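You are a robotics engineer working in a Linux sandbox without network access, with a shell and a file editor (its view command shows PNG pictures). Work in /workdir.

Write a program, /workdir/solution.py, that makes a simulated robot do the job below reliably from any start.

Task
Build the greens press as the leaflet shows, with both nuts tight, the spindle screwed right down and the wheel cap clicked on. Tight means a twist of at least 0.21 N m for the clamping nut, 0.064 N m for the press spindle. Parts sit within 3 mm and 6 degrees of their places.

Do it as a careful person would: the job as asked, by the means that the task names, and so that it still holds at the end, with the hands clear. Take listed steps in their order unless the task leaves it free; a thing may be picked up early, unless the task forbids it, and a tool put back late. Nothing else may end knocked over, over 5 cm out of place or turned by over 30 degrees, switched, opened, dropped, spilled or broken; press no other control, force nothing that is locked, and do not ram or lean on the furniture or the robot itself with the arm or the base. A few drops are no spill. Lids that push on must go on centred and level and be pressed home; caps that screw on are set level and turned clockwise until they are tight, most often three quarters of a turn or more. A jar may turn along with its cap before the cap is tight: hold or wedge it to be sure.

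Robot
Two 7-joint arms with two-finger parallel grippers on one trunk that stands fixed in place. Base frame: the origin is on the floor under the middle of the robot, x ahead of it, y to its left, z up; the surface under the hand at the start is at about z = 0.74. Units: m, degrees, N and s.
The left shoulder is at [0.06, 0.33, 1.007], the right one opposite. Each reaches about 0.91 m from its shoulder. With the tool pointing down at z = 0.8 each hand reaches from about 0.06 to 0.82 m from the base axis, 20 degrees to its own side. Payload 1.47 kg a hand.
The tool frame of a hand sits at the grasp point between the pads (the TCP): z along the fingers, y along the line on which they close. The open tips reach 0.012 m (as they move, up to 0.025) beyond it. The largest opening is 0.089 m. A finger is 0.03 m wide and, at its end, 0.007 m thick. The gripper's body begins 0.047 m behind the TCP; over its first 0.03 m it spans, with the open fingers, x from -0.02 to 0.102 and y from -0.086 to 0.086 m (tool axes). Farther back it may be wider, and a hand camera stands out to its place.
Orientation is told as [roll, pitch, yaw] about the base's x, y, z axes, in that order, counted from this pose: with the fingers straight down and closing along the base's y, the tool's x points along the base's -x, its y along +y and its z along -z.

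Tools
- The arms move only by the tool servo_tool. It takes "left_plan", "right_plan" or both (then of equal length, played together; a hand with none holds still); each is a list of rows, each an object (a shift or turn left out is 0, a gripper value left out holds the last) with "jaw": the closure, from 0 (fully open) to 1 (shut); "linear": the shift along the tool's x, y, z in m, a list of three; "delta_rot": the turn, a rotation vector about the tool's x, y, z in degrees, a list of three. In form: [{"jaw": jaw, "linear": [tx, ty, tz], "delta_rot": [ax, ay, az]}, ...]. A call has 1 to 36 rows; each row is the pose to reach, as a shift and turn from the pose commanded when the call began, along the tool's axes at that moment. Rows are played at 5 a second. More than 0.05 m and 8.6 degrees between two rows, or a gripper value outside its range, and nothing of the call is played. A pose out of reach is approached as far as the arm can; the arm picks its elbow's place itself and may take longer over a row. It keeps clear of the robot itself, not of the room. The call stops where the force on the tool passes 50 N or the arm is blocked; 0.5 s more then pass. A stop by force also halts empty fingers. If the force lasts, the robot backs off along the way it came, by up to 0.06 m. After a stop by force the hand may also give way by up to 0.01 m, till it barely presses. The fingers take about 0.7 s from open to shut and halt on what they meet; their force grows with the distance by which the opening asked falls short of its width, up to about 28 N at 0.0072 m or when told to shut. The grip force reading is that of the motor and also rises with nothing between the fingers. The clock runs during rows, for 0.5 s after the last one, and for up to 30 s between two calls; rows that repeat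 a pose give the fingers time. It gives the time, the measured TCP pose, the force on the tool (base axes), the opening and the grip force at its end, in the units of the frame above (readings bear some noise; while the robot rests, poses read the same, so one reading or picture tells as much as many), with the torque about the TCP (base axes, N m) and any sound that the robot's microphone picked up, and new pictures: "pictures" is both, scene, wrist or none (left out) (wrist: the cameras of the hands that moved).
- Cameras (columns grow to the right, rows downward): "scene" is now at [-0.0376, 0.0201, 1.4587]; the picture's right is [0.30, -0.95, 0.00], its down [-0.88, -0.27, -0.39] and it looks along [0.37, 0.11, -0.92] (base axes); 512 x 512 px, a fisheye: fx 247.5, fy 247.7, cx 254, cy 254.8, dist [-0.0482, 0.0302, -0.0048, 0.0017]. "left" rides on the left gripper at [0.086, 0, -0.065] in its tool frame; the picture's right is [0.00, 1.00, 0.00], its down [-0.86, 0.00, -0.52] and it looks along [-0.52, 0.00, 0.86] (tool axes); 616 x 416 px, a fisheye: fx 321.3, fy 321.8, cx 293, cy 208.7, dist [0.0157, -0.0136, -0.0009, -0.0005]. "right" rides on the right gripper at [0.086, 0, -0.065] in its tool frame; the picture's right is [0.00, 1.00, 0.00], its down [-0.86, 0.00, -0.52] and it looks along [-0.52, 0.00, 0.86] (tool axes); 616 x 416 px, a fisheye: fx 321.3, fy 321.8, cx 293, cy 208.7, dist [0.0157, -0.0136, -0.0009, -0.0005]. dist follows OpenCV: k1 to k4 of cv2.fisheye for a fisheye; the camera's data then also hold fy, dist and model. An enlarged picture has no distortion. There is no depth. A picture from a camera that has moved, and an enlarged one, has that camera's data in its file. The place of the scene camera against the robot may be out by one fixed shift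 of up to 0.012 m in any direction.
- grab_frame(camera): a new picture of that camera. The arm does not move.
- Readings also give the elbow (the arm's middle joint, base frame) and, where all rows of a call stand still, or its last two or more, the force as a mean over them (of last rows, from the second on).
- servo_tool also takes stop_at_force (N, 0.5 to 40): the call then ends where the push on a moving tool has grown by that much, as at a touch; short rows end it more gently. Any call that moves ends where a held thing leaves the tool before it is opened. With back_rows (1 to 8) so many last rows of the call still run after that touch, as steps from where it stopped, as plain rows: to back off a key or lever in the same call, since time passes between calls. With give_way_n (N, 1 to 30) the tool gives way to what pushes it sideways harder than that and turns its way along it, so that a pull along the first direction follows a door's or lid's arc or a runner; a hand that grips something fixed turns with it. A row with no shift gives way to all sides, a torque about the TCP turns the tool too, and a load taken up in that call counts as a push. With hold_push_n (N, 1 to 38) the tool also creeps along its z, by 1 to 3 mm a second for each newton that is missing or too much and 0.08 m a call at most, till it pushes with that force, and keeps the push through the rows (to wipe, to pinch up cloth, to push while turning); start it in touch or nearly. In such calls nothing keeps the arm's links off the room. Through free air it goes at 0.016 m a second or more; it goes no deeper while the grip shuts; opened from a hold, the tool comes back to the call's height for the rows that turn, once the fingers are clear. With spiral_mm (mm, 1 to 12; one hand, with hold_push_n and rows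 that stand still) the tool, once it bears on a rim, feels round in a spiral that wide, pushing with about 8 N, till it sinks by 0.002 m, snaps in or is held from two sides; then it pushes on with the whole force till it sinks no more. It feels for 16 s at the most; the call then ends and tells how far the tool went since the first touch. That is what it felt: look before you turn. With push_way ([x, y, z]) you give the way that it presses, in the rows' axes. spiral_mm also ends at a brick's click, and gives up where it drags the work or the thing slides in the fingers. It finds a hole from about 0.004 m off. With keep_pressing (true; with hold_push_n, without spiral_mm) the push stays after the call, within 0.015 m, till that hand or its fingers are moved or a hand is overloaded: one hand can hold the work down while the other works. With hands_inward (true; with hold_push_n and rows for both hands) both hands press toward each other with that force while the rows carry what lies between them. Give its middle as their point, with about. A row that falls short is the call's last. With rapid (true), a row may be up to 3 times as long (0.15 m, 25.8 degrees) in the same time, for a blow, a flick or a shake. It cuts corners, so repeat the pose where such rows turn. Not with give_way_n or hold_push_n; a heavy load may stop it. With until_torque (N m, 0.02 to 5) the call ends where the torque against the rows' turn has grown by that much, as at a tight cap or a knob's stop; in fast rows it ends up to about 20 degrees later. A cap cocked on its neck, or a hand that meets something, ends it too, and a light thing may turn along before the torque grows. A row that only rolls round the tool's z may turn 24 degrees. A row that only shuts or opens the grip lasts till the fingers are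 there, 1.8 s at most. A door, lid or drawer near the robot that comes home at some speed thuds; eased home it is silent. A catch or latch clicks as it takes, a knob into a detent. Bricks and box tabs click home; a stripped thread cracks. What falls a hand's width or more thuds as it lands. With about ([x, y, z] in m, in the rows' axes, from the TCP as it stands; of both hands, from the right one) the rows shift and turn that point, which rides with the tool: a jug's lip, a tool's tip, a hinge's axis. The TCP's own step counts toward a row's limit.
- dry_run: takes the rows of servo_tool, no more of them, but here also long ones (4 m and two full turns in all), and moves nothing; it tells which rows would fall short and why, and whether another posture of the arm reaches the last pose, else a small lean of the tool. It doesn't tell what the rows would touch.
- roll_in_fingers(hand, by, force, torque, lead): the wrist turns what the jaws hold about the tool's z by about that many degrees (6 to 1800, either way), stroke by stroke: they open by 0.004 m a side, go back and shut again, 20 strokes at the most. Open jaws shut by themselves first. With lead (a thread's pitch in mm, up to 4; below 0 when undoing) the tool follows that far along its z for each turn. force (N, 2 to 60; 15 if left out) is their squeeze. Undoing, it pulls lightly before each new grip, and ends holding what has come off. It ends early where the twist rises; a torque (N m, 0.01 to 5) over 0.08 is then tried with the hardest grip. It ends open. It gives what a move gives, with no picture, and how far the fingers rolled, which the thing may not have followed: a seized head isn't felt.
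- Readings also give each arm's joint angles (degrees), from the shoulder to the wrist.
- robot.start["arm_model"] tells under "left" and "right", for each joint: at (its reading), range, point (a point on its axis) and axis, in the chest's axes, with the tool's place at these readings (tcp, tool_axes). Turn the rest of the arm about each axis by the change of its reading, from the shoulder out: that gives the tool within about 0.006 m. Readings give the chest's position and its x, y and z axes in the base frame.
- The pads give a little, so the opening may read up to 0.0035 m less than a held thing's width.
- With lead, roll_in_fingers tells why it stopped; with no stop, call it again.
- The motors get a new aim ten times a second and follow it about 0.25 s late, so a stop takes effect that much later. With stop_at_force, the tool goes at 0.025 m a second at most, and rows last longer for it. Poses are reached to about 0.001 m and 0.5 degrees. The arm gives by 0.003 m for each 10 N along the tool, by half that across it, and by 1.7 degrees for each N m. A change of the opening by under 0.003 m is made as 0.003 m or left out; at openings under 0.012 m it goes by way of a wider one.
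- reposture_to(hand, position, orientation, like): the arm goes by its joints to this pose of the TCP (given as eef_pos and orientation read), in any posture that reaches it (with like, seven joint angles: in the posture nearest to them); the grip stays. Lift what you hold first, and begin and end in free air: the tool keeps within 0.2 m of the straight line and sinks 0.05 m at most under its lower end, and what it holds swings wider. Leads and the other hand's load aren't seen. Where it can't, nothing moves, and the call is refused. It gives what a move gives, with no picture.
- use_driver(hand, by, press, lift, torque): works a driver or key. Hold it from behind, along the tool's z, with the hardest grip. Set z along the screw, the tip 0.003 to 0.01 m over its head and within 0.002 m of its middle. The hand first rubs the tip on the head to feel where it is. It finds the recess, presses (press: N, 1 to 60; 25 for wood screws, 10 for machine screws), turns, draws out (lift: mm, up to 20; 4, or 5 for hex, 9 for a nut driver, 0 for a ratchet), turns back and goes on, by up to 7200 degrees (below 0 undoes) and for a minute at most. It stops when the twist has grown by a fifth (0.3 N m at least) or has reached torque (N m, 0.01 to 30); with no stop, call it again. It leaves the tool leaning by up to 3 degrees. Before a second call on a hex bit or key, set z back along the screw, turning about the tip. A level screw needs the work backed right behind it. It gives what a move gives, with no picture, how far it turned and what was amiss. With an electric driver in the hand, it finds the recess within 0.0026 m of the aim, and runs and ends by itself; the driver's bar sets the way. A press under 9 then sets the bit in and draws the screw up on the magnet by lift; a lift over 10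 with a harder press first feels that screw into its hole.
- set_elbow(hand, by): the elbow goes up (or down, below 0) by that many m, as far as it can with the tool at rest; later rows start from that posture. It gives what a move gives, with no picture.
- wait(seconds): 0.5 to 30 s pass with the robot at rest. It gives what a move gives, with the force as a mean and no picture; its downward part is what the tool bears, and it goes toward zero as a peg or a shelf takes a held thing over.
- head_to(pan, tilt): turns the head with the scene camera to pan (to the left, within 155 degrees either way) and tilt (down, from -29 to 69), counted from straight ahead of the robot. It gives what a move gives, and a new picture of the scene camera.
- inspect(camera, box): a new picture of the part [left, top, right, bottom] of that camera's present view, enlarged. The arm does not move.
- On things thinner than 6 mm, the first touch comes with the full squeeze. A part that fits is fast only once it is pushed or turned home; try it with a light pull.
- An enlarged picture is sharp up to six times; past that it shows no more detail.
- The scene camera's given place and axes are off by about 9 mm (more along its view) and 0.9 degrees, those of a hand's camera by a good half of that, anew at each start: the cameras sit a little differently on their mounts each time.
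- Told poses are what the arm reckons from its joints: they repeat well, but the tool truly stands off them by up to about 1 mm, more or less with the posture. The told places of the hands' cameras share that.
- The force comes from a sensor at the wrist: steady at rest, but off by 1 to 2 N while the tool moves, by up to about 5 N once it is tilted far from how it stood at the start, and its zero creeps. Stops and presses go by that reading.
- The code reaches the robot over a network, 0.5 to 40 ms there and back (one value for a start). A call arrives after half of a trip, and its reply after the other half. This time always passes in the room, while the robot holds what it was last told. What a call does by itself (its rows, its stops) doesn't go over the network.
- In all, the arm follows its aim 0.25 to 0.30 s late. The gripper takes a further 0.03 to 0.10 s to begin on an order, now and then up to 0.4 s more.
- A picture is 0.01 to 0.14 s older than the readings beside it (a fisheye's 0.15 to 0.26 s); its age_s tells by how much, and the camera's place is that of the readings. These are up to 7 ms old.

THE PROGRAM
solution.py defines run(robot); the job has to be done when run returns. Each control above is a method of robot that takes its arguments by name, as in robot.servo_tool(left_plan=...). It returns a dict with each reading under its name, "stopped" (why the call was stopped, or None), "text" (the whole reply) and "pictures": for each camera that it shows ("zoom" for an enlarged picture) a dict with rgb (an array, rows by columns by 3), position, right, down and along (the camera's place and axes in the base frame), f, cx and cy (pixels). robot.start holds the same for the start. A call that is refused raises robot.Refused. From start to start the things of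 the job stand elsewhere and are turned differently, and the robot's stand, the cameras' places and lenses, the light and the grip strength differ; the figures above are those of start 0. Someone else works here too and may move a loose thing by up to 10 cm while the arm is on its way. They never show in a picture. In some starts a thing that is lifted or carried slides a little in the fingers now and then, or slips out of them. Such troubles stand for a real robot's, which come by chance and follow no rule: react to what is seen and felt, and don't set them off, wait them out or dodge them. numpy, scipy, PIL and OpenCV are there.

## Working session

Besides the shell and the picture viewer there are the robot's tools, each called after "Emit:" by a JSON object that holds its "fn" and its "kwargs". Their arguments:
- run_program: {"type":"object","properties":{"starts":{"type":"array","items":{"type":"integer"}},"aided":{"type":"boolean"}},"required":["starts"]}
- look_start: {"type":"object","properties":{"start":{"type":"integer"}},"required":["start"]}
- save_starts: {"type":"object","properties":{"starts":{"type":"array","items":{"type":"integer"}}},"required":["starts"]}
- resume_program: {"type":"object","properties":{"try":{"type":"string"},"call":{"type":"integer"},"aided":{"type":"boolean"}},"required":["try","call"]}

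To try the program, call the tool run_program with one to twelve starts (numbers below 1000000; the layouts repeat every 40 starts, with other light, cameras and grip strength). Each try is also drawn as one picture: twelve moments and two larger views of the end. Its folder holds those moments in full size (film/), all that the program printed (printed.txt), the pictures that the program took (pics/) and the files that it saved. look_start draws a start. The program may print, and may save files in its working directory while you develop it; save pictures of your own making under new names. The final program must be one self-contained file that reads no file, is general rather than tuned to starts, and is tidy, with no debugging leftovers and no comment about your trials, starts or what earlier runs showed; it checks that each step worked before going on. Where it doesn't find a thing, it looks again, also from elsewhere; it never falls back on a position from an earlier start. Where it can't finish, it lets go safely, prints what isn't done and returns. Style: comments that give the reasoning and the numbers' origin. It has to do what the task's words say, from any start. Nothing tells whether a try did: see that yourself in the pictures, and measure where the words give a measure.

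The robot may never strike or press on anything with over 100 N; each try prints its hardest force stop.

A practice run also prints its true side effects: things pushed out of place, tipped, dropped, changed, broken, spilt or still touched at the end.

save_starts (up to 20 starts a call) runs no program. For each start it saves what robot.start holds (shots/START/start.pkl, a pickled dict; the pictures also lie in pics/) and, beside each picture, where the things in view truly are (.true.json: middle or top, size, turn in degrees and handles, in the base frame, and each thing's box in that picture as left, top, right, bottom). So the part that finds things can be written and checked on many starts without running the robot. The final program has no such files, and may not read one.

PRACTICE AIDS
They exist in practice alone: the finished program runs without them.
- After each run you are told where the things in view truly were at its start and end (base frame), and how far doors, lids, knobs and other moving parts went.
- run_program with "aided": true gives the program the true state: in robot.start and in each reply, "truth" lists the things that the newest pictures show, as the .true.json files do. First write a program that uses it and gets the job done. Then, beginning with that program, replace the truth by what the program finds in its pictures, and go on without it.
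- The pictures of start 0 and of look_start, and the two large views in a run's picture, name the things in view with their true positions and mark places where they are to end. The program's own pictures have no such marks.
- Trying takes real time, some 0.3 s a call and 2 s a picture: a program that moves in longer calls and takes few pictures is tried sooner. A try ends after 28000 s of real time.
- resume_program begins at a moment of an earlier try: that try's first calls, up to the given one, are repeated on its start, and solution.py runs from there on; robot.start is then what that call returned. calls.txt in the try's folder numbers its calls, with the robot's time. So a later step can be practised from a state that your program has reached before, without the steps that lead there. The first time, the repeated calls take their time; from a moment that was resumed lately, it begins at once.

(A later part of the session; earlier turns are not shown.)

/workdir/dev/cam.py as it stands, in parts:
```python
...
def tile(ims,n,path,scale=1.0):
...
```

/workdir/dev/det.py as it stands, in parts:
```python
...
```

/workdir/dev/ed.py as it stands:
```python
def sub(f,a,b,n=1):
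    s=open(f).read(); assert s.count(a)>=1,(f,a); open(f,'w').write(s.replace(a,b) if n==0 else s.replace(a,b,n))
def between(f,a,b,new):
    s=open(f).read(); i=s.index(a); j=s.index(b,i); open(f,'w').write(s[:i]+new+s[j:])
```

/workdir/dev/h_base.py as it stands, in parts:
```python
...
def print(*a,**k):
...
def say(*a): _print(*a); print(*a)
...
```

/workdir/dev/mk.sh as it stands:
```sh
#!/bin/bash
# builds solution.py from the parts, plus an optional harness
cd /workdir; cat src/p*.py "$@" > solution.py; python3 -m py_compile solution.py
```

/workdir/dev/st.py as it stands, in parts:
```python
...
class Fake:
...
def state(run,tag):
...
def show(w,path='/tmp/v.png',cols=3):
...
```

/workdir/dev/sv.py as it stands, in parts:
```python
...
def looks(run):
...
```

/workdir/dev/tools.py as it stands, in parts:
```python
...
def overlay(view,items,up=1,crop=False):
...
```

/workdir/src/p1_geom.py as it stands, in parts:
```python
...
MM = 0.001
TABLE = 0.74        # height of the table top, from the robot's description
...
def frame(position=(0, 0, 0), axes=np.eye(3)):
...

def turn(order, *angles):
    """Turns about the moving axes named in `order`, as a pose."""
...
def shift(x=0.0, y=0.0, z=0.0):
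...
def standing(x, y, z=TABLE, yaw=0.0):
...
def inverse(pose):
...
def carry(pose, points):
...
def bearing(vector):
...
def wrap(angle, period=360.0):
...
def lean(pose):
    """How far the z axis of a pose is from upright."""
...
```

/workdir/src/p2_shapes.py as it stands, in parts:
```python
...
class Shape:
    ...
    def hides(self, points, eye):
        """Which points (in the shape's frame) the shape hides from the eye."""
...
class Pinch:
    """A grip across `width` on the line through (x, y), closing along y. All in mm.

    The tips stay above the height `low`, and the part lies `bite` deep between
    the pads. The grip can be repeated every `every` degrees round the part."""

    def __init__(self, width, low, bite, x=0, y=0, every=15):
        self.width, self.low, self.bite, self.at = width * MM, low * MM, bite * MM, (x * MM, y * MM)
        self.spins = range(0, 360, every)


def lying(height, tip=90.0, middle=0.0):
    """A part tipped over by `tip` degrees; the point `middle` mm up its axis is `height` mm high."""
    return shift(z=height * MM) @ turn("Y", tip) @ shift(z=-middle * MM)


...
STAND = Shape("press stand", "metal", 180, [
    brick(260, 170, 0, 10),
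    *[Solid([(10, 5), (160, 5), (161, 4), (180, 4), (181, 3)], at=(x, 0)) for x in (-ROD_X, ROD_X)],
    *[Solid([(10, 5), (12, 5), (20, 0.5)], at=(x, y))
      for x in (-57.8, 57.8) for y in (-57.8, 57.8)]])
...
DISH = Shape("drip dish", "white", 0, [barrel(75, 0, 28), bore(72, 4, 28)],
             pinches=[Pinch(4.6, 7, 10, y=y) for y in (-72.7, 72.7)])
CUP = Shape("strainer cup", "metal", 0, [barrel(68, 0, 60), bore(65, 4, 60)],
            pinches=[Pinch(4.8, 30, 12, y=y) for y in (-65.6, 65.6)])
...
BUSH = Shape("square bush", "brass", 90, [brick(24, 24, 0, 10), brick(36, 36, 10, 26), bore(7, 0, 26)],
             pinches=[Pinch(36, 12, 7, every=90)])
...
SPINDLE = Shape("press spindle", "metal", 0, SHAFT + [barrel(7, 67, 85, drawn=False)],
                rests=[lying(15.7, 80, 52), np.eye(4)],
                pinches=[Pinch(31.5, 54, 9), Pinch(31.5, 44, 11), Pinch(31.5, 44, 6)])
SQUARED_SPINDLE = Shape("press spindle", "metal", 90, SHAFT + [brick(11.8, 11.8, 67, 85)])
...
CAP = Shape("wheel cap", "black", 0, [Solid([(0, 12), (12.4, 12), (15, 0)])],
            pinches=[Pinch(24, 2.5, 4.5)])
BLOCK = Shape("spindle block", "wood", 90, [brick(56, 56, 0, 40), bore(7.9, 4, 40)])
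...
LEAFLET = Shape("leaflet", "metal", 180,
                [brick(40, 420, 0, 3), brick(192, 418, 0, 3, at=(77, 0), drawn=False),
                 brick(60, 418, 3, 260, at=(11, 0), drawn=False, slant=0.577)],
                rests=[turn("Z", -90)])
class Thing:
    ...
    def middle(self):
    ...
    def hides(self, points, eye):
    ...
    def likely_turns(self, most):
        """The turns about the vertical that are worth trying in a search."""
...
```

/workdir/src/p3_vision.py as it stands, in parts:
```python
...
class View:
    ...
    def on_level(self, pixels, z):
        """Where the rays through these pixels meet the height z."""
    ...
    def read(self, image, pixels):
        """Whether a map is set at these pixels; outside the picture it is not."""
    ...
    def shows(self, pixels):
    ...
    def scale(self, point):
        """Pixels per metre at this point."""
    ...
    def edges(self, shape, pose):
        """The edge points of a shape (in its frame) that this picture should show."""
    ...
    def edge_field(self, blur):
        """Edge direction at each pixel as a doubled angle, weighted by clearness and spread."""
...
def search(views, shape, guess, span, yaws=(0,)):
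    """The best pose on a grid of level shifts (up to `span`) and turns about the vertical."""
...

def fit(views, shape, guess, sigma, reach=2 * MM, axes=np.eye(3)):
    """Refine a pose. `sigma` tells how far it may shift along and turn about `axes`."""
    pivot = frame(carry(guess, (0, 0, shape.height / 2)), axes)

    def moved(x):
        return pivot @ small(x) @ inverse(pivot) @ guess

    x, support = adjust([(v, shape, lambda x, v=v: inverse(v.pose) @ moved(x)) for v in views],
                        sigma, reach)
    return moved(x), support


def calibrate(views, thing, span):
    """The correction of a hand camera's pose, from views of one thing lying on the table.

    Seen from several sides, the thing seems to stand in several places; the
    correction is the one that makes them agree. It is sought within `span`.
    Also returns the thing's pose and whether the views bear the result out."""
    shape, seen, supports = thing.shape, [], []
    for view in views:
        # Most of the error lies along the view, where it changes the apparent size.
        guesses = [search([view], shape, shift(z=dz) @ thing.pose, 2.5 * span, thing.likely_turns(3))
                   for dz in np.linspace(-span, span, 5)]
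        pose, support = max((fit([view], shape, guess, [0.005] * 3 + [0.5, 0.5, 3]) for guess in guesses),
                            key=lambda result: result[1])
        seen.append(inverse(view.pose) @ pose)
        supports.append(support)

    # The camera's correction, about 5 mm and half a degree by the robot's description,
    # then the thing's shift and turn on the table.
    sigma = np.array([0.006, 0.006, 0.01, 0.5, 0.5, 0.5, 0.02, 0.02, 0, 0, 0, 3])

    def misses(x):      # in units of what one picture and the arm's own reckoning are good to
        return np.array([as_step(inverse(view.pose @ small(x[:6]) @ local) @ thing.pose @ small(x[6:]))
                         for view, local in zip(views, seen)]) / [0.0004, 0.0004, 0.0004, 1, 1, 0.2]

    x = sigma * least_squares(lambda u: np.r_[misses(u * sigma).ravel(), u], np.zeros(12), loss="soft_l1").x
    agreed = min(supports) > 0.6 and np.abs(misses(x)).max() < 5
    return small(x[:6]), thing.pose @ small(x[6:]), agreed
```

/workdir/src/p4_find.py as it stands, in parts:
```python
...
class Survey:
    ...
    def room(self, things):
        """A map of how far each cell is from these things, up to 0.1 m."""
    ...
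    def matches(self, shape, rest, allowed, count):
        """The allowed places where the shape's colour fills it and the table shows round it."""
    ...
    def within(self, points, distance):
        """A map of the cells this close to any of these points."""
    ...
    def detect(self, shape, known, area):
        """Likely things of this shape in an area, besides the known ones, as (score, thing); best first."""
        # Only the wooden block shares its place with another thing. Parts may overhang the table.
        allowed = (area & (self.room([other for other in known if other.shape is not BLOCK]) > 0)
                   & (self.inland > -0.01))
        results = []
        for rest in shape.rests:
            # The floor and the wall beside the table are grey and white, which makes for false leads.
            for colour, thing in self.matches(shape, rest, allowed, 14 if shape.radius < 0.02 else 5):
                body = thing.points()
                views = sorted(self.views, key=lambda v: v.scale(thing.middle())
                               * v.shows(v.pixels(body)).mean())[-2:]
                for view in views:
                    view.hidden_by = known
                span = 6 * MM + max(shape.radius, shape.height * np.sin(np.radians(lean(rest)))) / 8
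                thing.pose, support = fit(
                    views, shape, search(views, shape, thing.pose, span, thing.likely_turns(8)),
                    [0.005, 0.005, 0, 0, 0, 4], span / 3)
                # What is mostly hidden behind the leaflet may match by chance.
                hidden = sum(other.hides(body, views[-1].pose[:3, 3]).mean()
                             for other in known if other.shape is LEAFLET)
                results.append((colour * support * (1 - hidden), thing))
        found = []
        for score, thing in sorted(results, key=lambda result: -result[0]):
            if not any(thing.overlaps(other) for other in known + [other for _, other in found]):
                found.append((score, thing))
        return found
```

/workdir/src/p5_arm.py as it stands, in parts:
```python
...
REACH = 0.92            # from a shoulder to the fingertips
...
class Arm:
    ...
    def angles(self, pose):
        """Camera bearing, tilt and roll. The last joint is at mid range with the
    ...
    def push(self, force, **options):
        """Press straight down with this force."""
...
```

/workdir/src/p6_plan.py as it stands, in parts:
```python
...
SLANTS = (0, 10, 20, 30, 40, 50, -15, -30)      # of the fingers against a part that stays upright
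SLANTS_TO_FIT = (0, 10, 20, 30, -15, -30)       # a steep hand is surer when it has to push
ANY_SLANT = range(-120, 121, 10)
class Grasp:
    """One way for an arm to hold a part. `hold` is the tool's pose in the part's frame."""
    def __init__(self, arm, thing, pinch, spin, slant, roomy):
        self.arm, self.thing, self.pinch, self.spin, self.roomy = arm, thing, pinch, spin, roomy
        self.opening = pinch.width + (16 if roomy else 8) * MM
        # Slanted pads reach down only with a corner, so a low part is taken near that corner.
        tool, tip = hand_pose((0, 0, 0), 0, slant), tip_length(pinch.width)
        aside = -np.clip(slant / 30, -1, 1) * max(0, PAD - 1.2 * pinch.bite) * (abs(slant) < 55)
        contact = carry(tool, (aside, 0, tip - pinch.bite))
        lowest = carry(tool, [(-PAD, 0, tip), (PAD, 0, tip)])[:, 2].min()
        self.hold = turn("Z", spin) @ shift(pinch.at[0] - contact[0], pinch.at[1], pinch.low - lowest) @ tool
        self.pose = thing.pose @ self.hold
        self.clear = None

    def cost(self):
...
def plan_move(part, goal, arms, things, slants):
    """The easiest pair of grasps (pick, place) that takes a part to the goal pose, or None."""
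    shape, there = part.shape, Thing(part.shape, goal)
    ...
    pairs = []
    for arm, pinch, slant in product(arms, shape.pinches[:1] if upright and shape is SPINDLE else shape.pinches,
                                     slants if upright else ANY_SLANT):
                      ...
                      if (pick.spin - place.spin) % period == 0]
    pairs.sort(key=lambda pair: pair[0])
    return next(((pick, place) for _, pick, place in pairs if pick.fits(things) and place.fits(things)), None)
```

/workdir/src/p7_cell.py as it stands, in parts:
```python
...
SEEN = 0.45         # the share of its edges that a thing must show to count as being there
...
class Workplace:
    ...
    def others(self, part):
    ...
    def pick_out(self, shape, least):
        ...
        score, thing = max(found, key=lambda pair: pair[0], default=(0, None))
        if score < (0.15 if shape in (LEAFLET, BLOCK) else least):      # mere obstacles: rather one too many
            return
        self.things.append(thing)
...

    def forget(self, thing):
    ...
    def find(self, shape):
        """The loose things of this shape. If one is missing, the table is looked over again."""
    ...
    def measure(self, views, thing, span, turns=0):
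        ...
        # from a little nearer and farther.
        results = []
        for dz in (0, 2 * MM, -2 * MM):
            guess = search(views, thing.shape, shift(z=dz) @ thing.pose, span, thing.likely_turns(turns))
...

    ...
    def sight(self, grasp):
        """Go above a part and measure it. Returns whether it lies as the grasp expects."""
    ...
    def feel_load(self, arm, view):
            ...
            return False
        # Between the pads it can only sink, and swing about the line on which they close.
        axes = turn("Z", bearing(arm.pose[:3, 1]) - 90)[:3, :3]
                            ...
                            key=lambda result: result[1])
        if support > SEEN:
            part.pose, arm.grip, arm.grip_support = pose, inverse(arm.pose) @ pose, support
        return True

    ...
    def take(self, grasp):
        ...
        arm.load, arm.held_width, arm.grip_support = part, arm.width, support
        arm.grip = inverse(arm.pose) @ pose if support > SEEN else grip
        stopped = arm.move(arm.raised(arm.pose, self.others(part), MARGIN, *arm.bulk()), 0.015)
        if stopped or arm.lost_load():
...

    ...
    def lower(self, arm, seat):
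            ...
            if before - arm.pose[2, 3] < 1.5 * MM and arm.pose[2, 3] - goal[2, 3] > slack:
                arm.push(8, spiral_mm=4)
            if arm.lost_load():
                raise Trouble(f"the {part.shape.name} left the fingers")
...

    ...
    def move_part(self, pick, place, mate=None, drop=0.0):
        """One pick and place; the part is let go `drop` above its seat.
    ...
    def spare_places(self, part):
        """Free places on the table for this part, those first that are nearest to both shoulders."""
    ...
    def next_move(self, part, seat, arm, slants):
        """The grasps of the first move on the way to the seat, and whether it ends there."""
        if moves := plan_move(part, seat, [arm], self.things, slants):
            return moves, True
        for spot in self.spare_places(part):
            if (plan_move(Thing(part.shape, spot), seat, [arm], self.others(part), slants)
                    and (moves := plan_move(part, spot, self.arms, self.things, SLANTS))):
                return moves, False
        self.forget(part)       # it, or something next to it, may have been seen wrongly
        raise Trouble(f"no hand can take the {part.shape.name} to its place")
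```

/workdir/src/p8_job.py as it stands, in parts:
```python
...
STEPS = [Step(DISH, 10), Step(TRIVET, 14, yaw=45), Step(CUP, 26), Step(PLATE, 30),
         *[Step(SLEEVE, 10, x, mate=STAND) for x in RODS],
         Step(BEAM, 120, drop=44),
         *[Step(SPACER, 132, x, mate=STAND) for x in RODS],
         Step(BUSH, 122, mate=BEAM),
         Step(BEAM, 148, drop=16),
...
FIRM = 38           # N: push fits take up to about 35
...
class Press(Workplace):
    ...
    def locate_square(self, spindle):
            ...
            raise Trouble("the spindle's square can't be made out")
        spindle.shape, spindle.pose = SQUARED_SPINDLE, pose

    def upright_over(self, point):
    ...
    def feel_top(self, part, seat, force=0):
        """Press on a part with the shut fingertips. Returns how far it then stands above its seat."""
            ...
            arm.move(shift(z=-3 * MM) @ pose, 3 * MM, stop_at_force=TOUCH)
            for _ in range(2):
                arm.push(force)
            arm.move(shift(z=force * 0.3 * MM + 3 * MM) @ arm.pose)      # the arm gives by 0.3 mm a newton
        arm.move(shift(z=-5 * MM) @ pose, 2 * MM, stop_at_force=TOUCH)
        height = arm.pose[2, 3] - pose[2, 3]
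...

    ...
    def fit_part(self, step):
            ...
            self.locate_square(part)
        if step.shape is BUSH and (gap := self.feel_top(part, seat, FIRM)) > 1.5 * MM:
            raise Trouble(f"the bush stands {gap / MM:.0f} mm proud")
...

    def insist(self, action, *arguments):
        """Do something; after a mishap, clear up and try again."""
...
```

```bash
cd /workdir; cat > /tmp/a.py <<'E'
exec(open('/workdir/dev/st.py').read())
out=[]
for run in ('036_start126','036_start122','036_start121','036_start143'):
    for i,who,v,sh,p0,p,sup in looks(run):
        if sh in (DISH,CUP) and who in ('take','feel_load'):
            tool=v.told@inverse(Arm(Fake(),'left').mount); 
            hb=v.hand; ydir=hb[0,:3]-hb[len(hb[:-9])//2,:3]; axes=turn('Z',bearing(ydir)-90)[:3,:3]
            R=[fit([v],sh,shift(z=-d*MM)@p0,[.001,.001,.003,2,2,0],3*MM,axes) for d in (0,2,4)]
            q,s=max(R,key=lambda r:r[1])
            f=lambda q:np.round(np.r_[axes.T@(q[:3,3]-p0[:3,3])*1e3,axes.T@Rotation.from_matrix(q[:3,:3]@p0[:3,:3].T).as_rotvec(degrees=True)],1)
            side=np.sign((axes.T@(p0[:3,3]-hb[0,:3]))[1])
            print(run[-3:],i,who[:4],sh.name[-4:],'side%+d'%side,f(p)[:2],'%.2f'%sup,'->',f(q)[:5],'%.2f'%s)
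            if len(out)<6 and run[-1]=='6' and i in(4,5,9,10,28,29): out.append(overlay(v,[(sh,q)]))
tile(out,3,'/tmp/v.png')
E
python3 /tmp/a.py
```

```text
126 4 take dish side-1 [ 1.5 -1. ] 0.68 -> [ 0.  -0.  -0.8 -0.3  0. ] 0.77
126 5 feel dish side-1 [-3.7  2.1] 0.67 -> [-0.8 -0.3 -3.  -0.5 -0.3] 0.70
126 9 take dish side-1 [ 1.3 -1. ] 0.58 -> [-0.2 -0.1 -0.1 -0.4 -0.1] 0.73
126 10 feel dish side-1 [-3.2  2.1] 0.64 -> [-0.7 -0.2 -2.7 -0.5 -0.4] 0.68
126 14 take dish side-1 [ 0. -1.] 0.54 -> [-1.  -0.3 -0.5 -0.7 -0.1] 0.68
126 15 feel dish side-1 [-0.  -0.5] 0.64 -> [-0.6 -0.1 -2.3 -0.5 -0.5] 0.73
126 18 take dish side-1 [ 0.8 -0.4] 0.54 -> [-0.2  0.  -0.5 -0.5 -0.1] 0.77
126 19 feel dish side-1 [-1.6  0.8] 0.65 -> [-0.3 -0.7 -2.1 -0.2 -0.3] 0.76
126 28 take  cup side-1 [0.5 0.3] 0.69 -> [ 0.6  0.2 -0.1  0.  -0. ] 0.66
126 29 feel  cup side-1 [-1.9  1.1] 0.79 -> [-0.3 -0.2 -1.5  0.3 -0. ] 0.81
122 4 take dish side+1 [ 1.  -0.1] 0.74 -> [ 1.1  0.  -0.2 -0.   0.2] 0.72
122 5 feel dish side+1 [-1.1 -1.5] 0.72 -> [ 0.8  0.4 -1.8 -0.2 -0. ] 0.72
122 13 take  cup side+1 [-2.1  0.1] 0.72 -> [ 0.2  0.8 -2.2  0.3 -0.3] 0.63
122 14 feel  cup side+1 [-0.4 -0.4] 0.87 -> [ 0.  -0.  -0.8 -0.3  0.2] 0.90
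121 4 take dish side+1 [-0.7 -0.7] 0.70 -> [ 0.7  0.2 -1.2  0.2  0.3] 0.69
121 5 feel dish side+1 [3. 3.] 0.67 -> [ 0.4  0.2 -1.2  0.4 -0.1] 0.51
121 14 take  cup side+1 [-1.7 -1.5] 0.76 -> [-0.6 -0.1 -0.6 -0.4  0.3] 0.69
121 15 feel  cup side+1 [-0.5 -1.5] 0.66 -> [ 0.3 -0.6 -0.8 -0.6  0. ] 0.56
143 4 take dish side-1 [-1.4  0.5] 0.77 -> [-0.9  0.2  0.2  0.1  0.2] 0.63
143 5 feel dish side-1 [-0.2 -0.5] 0.65 -> [ 0.2 -0.4  0.1  0.4 -0.1] 0.65
143 12 take  cup side-1 [-0.4  0.5] 0.73 -> [ 0.   0.  -0.5 -0.   0.1] 0.74
143 13 feel  cup side-1 [-0.3 -0.8] 0.76 -> [ 0.3 -1.1 -0.8  0.3  0. ] 0.79
```

View /tmp/v.png

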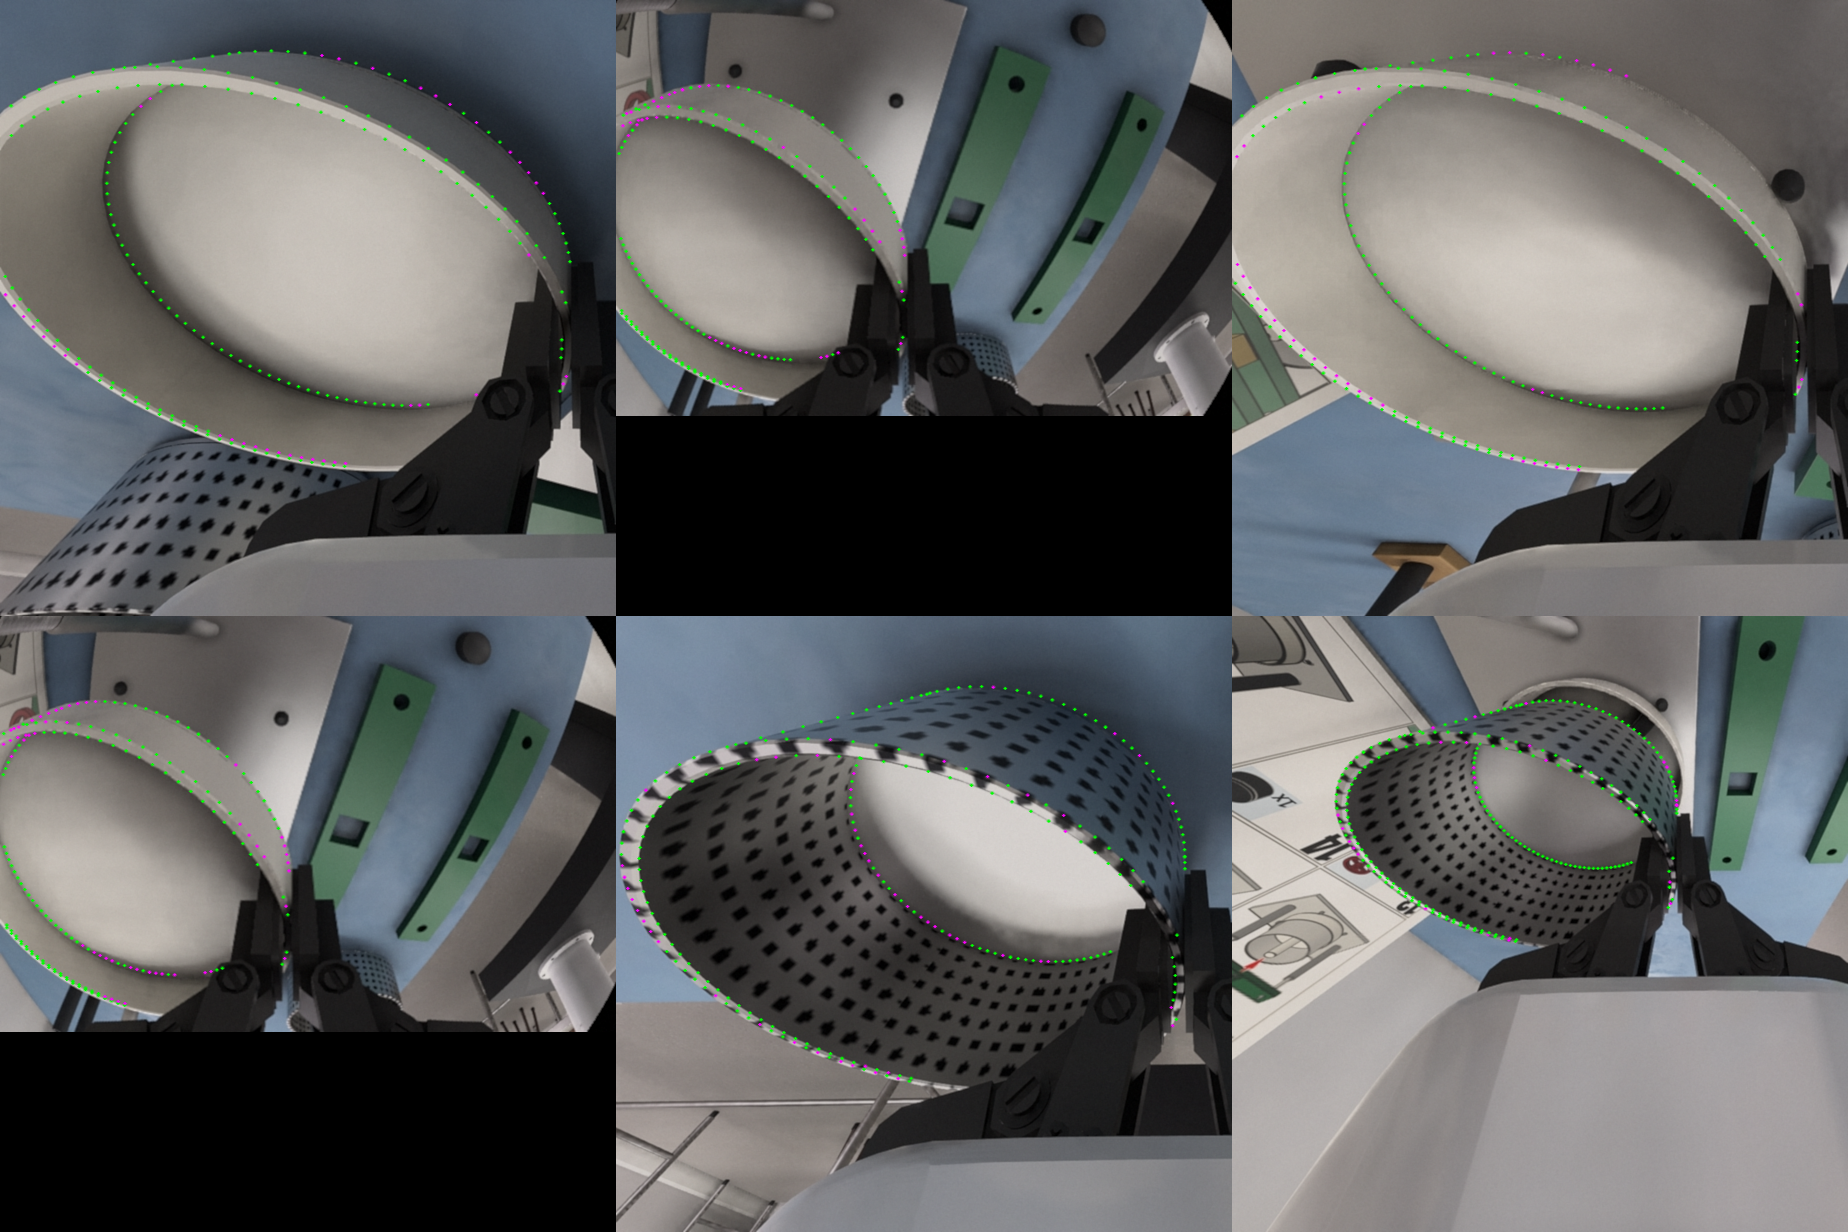

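```bash
cd /workdir; python3 - <<'E'
exec(open('dev/ed.py').read())
f='src/p3_vision.py'
sub(f,'''def fit(views, shape, guess, sigma, reach=2 * MM, axes=np.eye(3)):
    """Refine a pose. `sigma` tells how far it may shift along and turn about `axes`."""
    pivot = frame(carry(guess, (0, 0, shape.height / 2)), axes)
''','''def fit(views, shape, guess, sigma, reach=2 * MM, pivot=None):
    """Refine a pose. `sigma` tells how far it may shift along and turn about the axes of `pivot`."""
    if pivot is None:
        pivot = frame(carry(guess, (0, 0, shape.height / 2)))
''')
sub(f,'''def calibrate(views''','''def edge_turn(views, shape, pose):
    """By how much the straight, level edges of a square thing are turned against this pose.

    On a small square the edges' directions tell that far better than their places do."""
    turns = []
    for view in views:
        points, ways = view.edges(shape, pose)
        points = carry(pose, points[np.abs(ways[:, :2]).max(axis=1) > 0.9999])
        pixels = view.pixels(points)
        field = view.edge_field(0.4 * MM * view.scale(points.mean(0)))
        across, up = cv2.remap(field, pixels[None].astype(np.float32), None, cv2.INTER_LINEAR)[0].T
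        normal = np.arctan2(up, across) / 2
        along = view.on_level(pixels + np.c_[-np.sin(normal), np.cos(normal)], points[:, 2:]) - points
        turns += [wrap(bearing(way) - bearing(pose[:3, 0]), 90) for way in along[np.hypot(across, up) > 0.15]]
    return float(np.median([angle for angle in turns if abs(angle) < 15] or [0]))


def calibrate(views''')
f='src/p8_job.py'
sub(f,'''        spindle.shape, spindle.pose = SQUARED_SPINDLE, pose
''','''        for _ in range(2):
            pose = pose @ turn("Z", edge_turn(views, SQUARED_SPINDLE, pose))
        spindle.shape, spindle.pose = SQUARED_SPINDLE, pose
''')
sub(f,'''self.feel_top(part, seat, FIRM)) > 1.5 * MM''','''self.feel_top(part, seat, FIRM)) > 2.5 * MM''')
f='src/p7_cell.py'
between(f,'        # Between the pads it can only sink','        if support > SEEN:\n            part.pose, arm.grip','''        # Between the pads it can only sink, swing about the line on which they close, and droop.
        pads = frame(carry(arm.pose, (0, 0, 0.015))) @ turn("Z", bearing(arm.pose[:3, 1]) - 90)
        pose, support = max((fit([view], part.shape, shift(z=-drop * MM) @ part.pose,
                                 [0.0003, 0.0002, 0.004, 1, 6, 0], 4 * MM, pads) for drop in (0, 4, 8)),
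                            key=lambda result: result[1])
''')
sub(f,'''        arm.grip = inverse(arm.pose) @ pose if support > SEEN else grip
''','''        # A bowl that is held by its wall is seen too much from the side to be measured well.
        arm.grip = inverse(arm.pose) @ pose if support > SEEN and part.shape not in (DISH, CUP) else grip
''')
sub(f,'''                arm.push(8, spiral_mm=4)
''','''                # A tight fit takes a firm push; the pads hold 25 N.
                arm.push(25, spiral_mm=2) if part.shape in (BUSH, CAP) else arm.push(8, spiral_mm=4)
''')
E
cat > /tmp/a.py <<'E'
exec(open('/workdir/dev/st.py').read())
w,f=state('036_start143','s'); S=w.survey
sp=[t for t in w.things if t.shape is SPINDLE][0]; known=w.things[:w.things.index(sp)]
area=S.within([a.shoulder for a in w.arms],REACH); allowed=area&(S.room([o for o in known if o.shape is not BLOCK])>0)&(S.inland>-.01)
for rest in SPINDLE.rests: print([('%.2f'%c,t.middle().round(3)[:2]) for c,t in S.matches(SPINDLE,rest,allowed,6)])
R=S.detect(SPINDLE,known,area); print([(round(s,2),t.middle().round(3)) for s,t in R[:5]])
w.things=[t for s,t in R[:4]]; show(w)
E
python3 /tmp/a.py
```

```text
[('0.85', array([ 0.751, -0.37 ])), ('0.78', array([ 0.759, -0.362])), ('0.77', array([0.748, 0.815])), ('0.77', array([0.418, 0.301])), ('0.77', array([ 0.41 , -0.187])), ('0.75', array([0.7  , 0.687]))]
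[('0.80', array([0.68, 0.26])), ('0.77', array([0.703, 0.265])), ('0.73', array([0.72 , 0.275])), ('0.72', array([0.75, 0.05])), ('0.71', array([ 0.73 , -0.178])), ('0.69', array([ 0.585, -0.01 ]))]
[(np.float64(0.36), array([0.741, 0.884, 0.755])), (np.float64(0.35), array([0.744, 0.805, 0.755])), (np.float64(0.28), array([0.695, 0.689, 0.755])), (np.float64(0.26), array([ 0.405, -0.181,  0.755])), (np.float64(0.25), array([0.72 , 0.283, 0.787]))]
```

View /tmp/v.png

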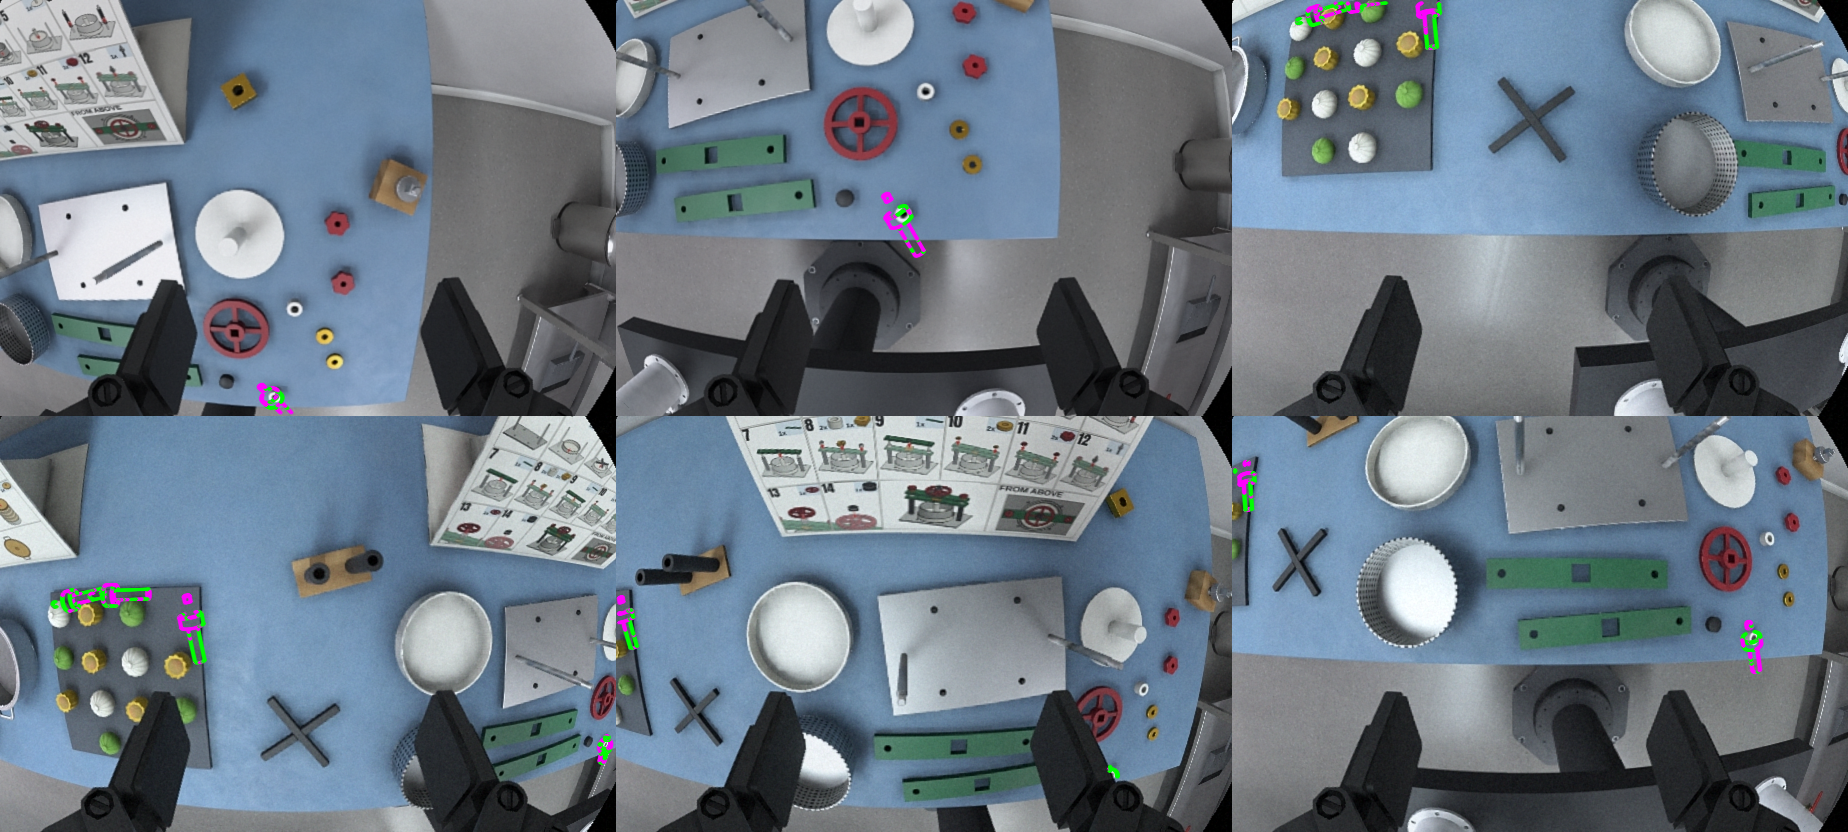

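```bash
cd /workdir; python3 - <<'E'
exec(open('dev/ed.py').read())
f='src/p4_find.py'
between(f,'        results = []\n        for rest in shape.rests:','        found = []','''        # The floor and the wall beside the table are grey and white, which makes for false leads.
        leads = [lead for rest in shape.rests
                 for lead in self.matches(shape, rest, allowed, 14 if shape.radius < 0.02 else 5)]
        if shape is SPINDLE:
            leads += [(0.9, Thing(shape, other.pose)) for other in known if other.shape is BLOCK]
        results = []
        for colour, thing in leads:
            body = thing.points()
            views = sorted(self.views, key=lambda v: v.scale(thing.middle())
                           * v.shows(v.pixels(body)).mean())[-2:]
            for view in views:
                view.hidden_by = known
            span = 6 * MM + max(shape.radius, shape.height * np.sin(np.radians(lean(thing.pose)))) / 8
            thing.pose, support = fit(
                views, shape, search(views, shape, thing.pose, span, thing.likely_turns(8)),
                [0.005, 0.005, 0, 0, 0, 4], span / 3)
            # What is mostly hidden behind the leaflet may match by chance.
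            hidden = sum(other.hides(body, views[-1].pose[:3, 3]).mean()
                         for other in known if other.shape is LEAFLET)
            results.append((colour * support * (1 - hidden), thing))
''')
f='src/p2_shapes.py'
between(f,'    The tips stay above the height `low`','def lying(','''    The tips stay above the height `low`, and the part lies `bite` deep between
    the pads. The grip can be repeated every `every` degrees round the part.
    With `end_on`, the fingers close along the part's axis, at that height."""

    def __init__(self, width, low, bite, x=0, y=0, every=15, end_on=None):
        self.width, self.low, self.bite, self.at = width * MM, low * MM, bite * MM, (x * MM, y * MM)
        self.spins, self.end_on = range(0, 360, every), end_on is not None
        self.base = shift(z=end_on * MM) @ turn("X", 90) if self.end_on else np.eye(4)


''')
sub(f,'Pinch(31.5, 44, 11), Pinch(31.5, 44, 6)])','Pinch(31.5, 44, 11), Pinch(31.5, 44, 6),\n                         Pinch(15, 9.5, 4, end_on=59.5)])')
f='src/p6_plan.py'
sub(f,'''        self.hold = turn("Z", spin) @ shift(pinch.at[0] - contact[0], pinch.at[1], pinch.low - lowest) @ tool
''','''        self.hold = (turn("Z", spin) @ pinch.base
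                     @ shift(pinch.at[0] - contact[0], pinch.at[1], pinch.low - lowest) @ tool)
''')
between(f,'    for arm, pinch, slant in product(','    pairs.sort(','''    pinches = shape.pinches[:1] if upright and shape is SPINDLE else shape.pinches
    for arm, pinch, roomy in product(arms, pinches, (True, False)):
        for slant in (0,) if pinch.end_on else slants if upright else ANY_SLANT:
            picks, places = ([(cost, grasp) for spin in pinch.spins if np.isfinite(
                cost := (grasp := Grasp(arm, thing, pinch, spin, slant, roomy)).cost())]
                for thing in (part, there))
            # The part's symmetry lets it be put down turned by any multiple of its period.
            period = max(1, shape.period)
            pairs += [(a + b, pick, place) for (a, pick), (b, place) in product(picks, places)
                      if (pick.spin - place.spin) % period == 0]
''')
f='src/p7_cell.py'
between(f,'        for spot in self.spare_places(part):\n            if (plan_move','        self.forget(part)       # it','''        shape, others = part.shape, self.others(part)
        spots = [spot for spot in self.spare_places(part)
                 if plan_move(Thing(shape, spot), seat, [arm], others, slants)]
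        for spot in spots:
            if moves := plan_move(part, spot, self.arms, others, SLANTS):
                return moves, False
        # What can't be stood up from where it lies is first laid down nearer, pointing a better way.
        for spot, rest, yaw in product(spots[:2], shape.rests, range(0, 360, 45)):
            between = spot @ turn("Z", yaw) @ rest
            if (lean(rest) > 20 and plan_move(Thing(shape, between), spot, self.arms, others, SLANTS)
                    and (moves := plan_move(part, between, self.arms, others, SLANTS))):
                return moves, False
        self.letdowns.append(part.pose)
''')
sub(f,'''        if score < (0.15 if shape in (LEAFLET, BLOCK) else least):      # mere obstacles: rather one too many
''','''        # Of mere obstacles, rather one too many. Many things in a room are grey like the spindle.
        if score < {LEAFLET: 0.15, BLOCK: 0.15, SPINDLE: 1.6 * least}.get(shape, least):
''')
E
cat > /tmp/a.py <<'E'
exec(open('/workdir/dev/st.py').read())
import time
w,f=state('036_start122','14'); 
sp=[t for t in w.loose if t.shape is SPINDLE][0]; seat=f[0].pose@STEPS[15].seat@shift(z=.0093)
def plan(pose):
    sp.pose=pose; r=''
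    for i in range(4):
        if sp not in w.things: w.things.append(sp)
        try: (pick,place),last=w.next_move(sp,seat,w.arms[1],SLANTS_TO_FIT)
        except Trouble: return r+'X'
        r+='%s%d%s%s '%(pick.arm.side[0],SPINDLE.pinches.index(pick.pinch),'' if pick.roomy else 't',pick.arm.angles(pick.pose).round().astype(int)[1:])
        if last: return r
        sp.pose=place.thing.pose
t=time.time(); print(plan(sp.pose),time.time()-t)
for x,y in ((.82,-.29),(.88,-.2)):
    for yaw in (45,90,120,180): t=time.time(); print(x,y,yaw,plan(standing(x,y,TABLE,yaw)@SPINDLE.rests[0]),'%.0fs'%(time.time()-t),flush=True)
E
python3 /tmp/a.py;  python3 dev/det.py 036_start143
```

```text
r2[10 15] l2[  9 -15]  10.864089250564575
0.82 -0.29 45 r2[ 20 -16] l2[  9 -15]  11s
0.82 -0.29 90 r2[ -9 -15] l0[0 0]  3s
0.82 -0.29 120 r0[-19 -16] l0[0 0]  3s
0.82 -0.29 180 r1[30  0] l0[0 0]  3s
0.88 -0.2 45 r2[40  0] l2[  9 -15]  10s
0.88 -0.2 90 r3[44 14] l2[  9 -15]  10s
0.88 -0.2 120 r3[44 14] l2[  9 -15]  11s
0.88 -0.2 180 r0[40  0] l0[0 0]  2s
036_start143 47s block 0.50|0.00 (array([ 0.75, -0.35,  0.76]), 0); nut 0.83|0.74 e85; spindle 0.70|0.36 (array([ 0.75, -0.35,  0.79]), 0)
```

```bash
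cd /workdir; python3 - <<'E'
exec(open('dev/ed.py').read())
f='src/p7_cell.py'
between(f,'''        """The grasps of the first move on the way to the seat''','        self.letdowns.append(part.pose)\n        self.forget(part)       # it','''        """The grasps of the first move on the way to the seat, and whether it ends there.

        What the arm can't take as it lies is first stood upright where it can."""
        shape, others = part.shape, self.others(part)
        if lean(part.pose) < 20 and (moves := plan_move(part, seat, [arm], others, slants)):
            return moves, True
        spots = [spot for spot in self.spare_places(part)
                 if plan_move(Thing(shape, spot), seat, [arm], others, slants)]
        for spot in spots:
            if moves := plan_move(part, spot, self.arms, others, SLANTS):
                return moves, False
        # What can't be stood up from where it lies is laid down nearer, pointing a better way.
        for spot in spots:
            options = []
            for rest, yaw in product([rest for rest in shape.rests if 20 < lean(rest) < 160], range(0, 360, 45)):
                between = Thing(shape, spot @ turn("Z", yaw) @ rest)
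                if ((then := plan_move(between, spot, self.arms, others, SLANTS))
                        and (first := plan_move(part, between.pose, self.arms, others, SLANTS))):
                    options.append(first + then)
            if options:
                return min(options, key=lambda grasps: sum(grasp.cost() for grasp in grasps))[:2], False
''')
sub('/tmp/a.py',"pick.arm.angles(pick.pose).round().astype(int)[1:])","str(pick.arm.angles(pick.pose).round().astype(int))+str(pick.arm.angles(place.pose).round().astype(int)))")
sub('/tmp/a.py',"for yaw in (45,90,120,180)","for yaw in (0,90,250)")
E
python3 /tmp/a.py
```

```text
r2[-68   0  15][90  0  0] r1[ 90 -20   0][45 60  0] l0[-30   0   0][-16   0   0]  27.836025714874268
0.82 -0.29 0 r2[ 0 20  0][90 20  0] r1[ 90 -20   0][45 60  0] l0[-30   0   0][-16   0   0]  26s
0.82 -0.29 90 r2[ 85  -9 -15][45 70  0] l0[-30   0   0][-16   0   0]  2s
0.82 -0.29 250 r0[-102  -19   16][45 60  0] l0[-30   0   0][-16   0   0]  2s
0.88 -0.2 0 r2[ 0 40  0][45 40  0] r0[ 40  -9 -15][45 70  0] l0[-30   0   0][-16   0   0]  26s
0.88 -0.2 90 r3[-10  44  14][45  0 10] l0[-45  40   0][-30 -40   0] l0[-30   0   0][-16   0   0]  27s
0.88 -0.2 250 r3t[170 -44  14][45  0 10] l0[-45  40   0][-30 -40   0] l0[-30   0   0][-16   0   0]  28s
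```

```bash
cd /workdir; grep -il "slipped\|left the\|leaves\|thud" runs/*/log.txt runs/*/printed.txt 2>/dev/null | head; grep -ih -B3 -A3 "slipped\|left the\|leaves\|thud" runs/*/log.txt runs/*/printed.txt | cut -c1-260 | head -50; grep -h "SLID" runs/03[36]*/log.txt | awk '{print}' | grep -v "w[34]\." | cut -c1-80
```

```text
runs/025_start73/log.txt
runs/019_start46/printed.txt
runs/025_start73/printed.txt
   #378 servo l {'stop_at_force': 4} z208.5 F [0.2, 0.1, 0.7] w 0.0308 stopped in row 14 (left hand): FORCE;  
nut z 178.49819007655742
[{'centre': [0.569, 0.042, 0.929], 'yaw': 175.0, 'tilt': 2, 'foot_top_z': [0.92, 0.939]}]
   #380 roll_ l {'by': 360, 'force': 15, 'torque': 0.3, 'lead': 1.25} z206.0 F [0.3, 0.2, 0.5] w 0.0 heard: thud | fingers rolled: 160.0 | strokes: 2 | stopped: the grip shut on nothing 
['t: 753.4', 'left_eef_pos: [0.5687, 0.0433, 0.946]', 'left_orientation: [1.2, 1.8, 165.7]', 'left_contact_force: [0.3, 0.2, 0.5]', 'left_mean force: [0.34, 0.25, 1.04]', 'left_moment: [-0.05, 0.04, 0.01]', 'left_width: 0.0', 'left_grasp_force: 20.9', 'left_jo
[]
   #382 roll_ l {'by': 360, 'force': 15, 'torque': 0.3, 'lead': 1.25} z206.0 F [0.0, 0.3, -0.1] w 0.0 fingers rolled: 0.0 | strokes: 0 | stopped: the jaws are shut, and hold nothing 
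the jaws are shut, and hold nothing
--
STATE s2 call 151
beam1 left [-91.  -0.   0.] [-91.  -0.  -0.] True True t60
  o5 sight beam [-1.2 -1.3 0.0|0.0 0.0 -0.4] 0.99
   #158 servo l {} z86.0 F [-0.4, 0.6, -0.7] w 0.0 stopped in row 5 (left hand): the held thing left the tool; the commanded pose is now the measured one 
Traceback (most recent call last):
  File "solution.py", line 1334, in run
    if w.move_part(pick,place,done[mate] if last else None) and last: break
--
    ~~~~~~~~~~^^^^^^^^^^^^^^^^^^^^^^^^^^^^
  File "solution.py", line 881, in travel
    raise Trouble(f"the {self.side} hand didn't arrive: {stopped}")
<run_path>.Trouble: the left hand didn't arrive: stopped in row 5 (left hand): the held thing left the tool; the commanded pose is now the measured one
jmax [ 51.8  55.4  32.1 141.5  15.5  85.7  61.2]
--
left [-40.  -0.  -0.] [-34.  -0.  -0.] True True [0.5663 0.043  0.921 ]
nut z 178.49819007655742
[{'centre': [0.569, 0.042, 0.929], 'yaw': 175.0, 'tilt': 2, 'foot_top_z': [0.92, 0.939]}]
['t: 753.4', 'left_eef_pos: [0.5687, 0.0433, 0.946]', 'left_orientation: [1.2, 1.8, 165.7]', 'left_contact_force: [0.3, 0.2, 0.5]', 'left_mean force: [0.34, 0.25, 1.04]', 'left_moment: [-0.05, 0.04, 0.01]', 'left_width: 0.0', 'left_grasp_force: 20.9', 'left_jo
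[]
the jaws are shut, and hold nothing
[]
    SLID [-0.7 -0.2 0.4|-0.3 1.0 0.0] 0.71 w30.8
    SLID [-0.5 0.2 0.8|0.3 0.6 -0.0] 0.60 w31.9
    SLID [0.5 -0.0 0.5|-0.0 -2.0 0.0] 0.78 w36.0
    SLID [0.0 -0.0 1.2|-0.4 -0.4 0.0] 0.62 w12.0
    SLID [0.0 -0.5 0.6|-0.1 -0.2 -0.0] 0.74 w21.6
    SLID [0.1 0.0 -3.2|0.3 0.0 -0.0] 0.93 w40.0
    SLID [0.1 0.4 0.9|0.4 -0.1 -0.0] 0.75 w32.0
    SLID [0.2 -0.1 1.2|-1.1 -1.7 -0.0] 0.82 w21.3
    SLID [0.0 -0.0 -0.7|-0.7 -0.6 -0.0] 0.52 w12.1
    SLID [0.3 0.0 0.8|0.2 -0.0 0.0] 0.92 w40.0
    SLID [-0.2 -0.1 1.8|0.3 0.4 -0.0] 0.73 w30.8
    SLID [-0.2 0.1 1.4|0.1 0.3 0.0] 0.58 w31.7
    SLID [-0.0 0.1 0.2|0.0 0.0 -0.0] 0.93 w40.0
    SLID [0.1 0.0 -0.4|0.1 -0.8 -0.0] 0.83 w36.0
```

```bash
cd /workdir; cat > dev/h_sp.py <<'E'
def stage(w):
    seat=w.find(STAND)[0].pose@STEPS[15].seat@shift(z=.0093)
    for i in range(5):
        sp=w.find(SPINDLE)[0]
        (pick,place),last=w.next_move(sp,seat,w.fitter,SLANTS_TO_FIT)
        if last: return w.sight(pick)
        w.move_part(pick,place)
def _run(robot):
    w=Press(robot); w.insist(w.take_stock); w.insist(stage,w); say('STAGED')
E
dev/mk.sh dev/h_base.py dev/h_job.py dev/h_sp.py
```

```text
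(no output)
```

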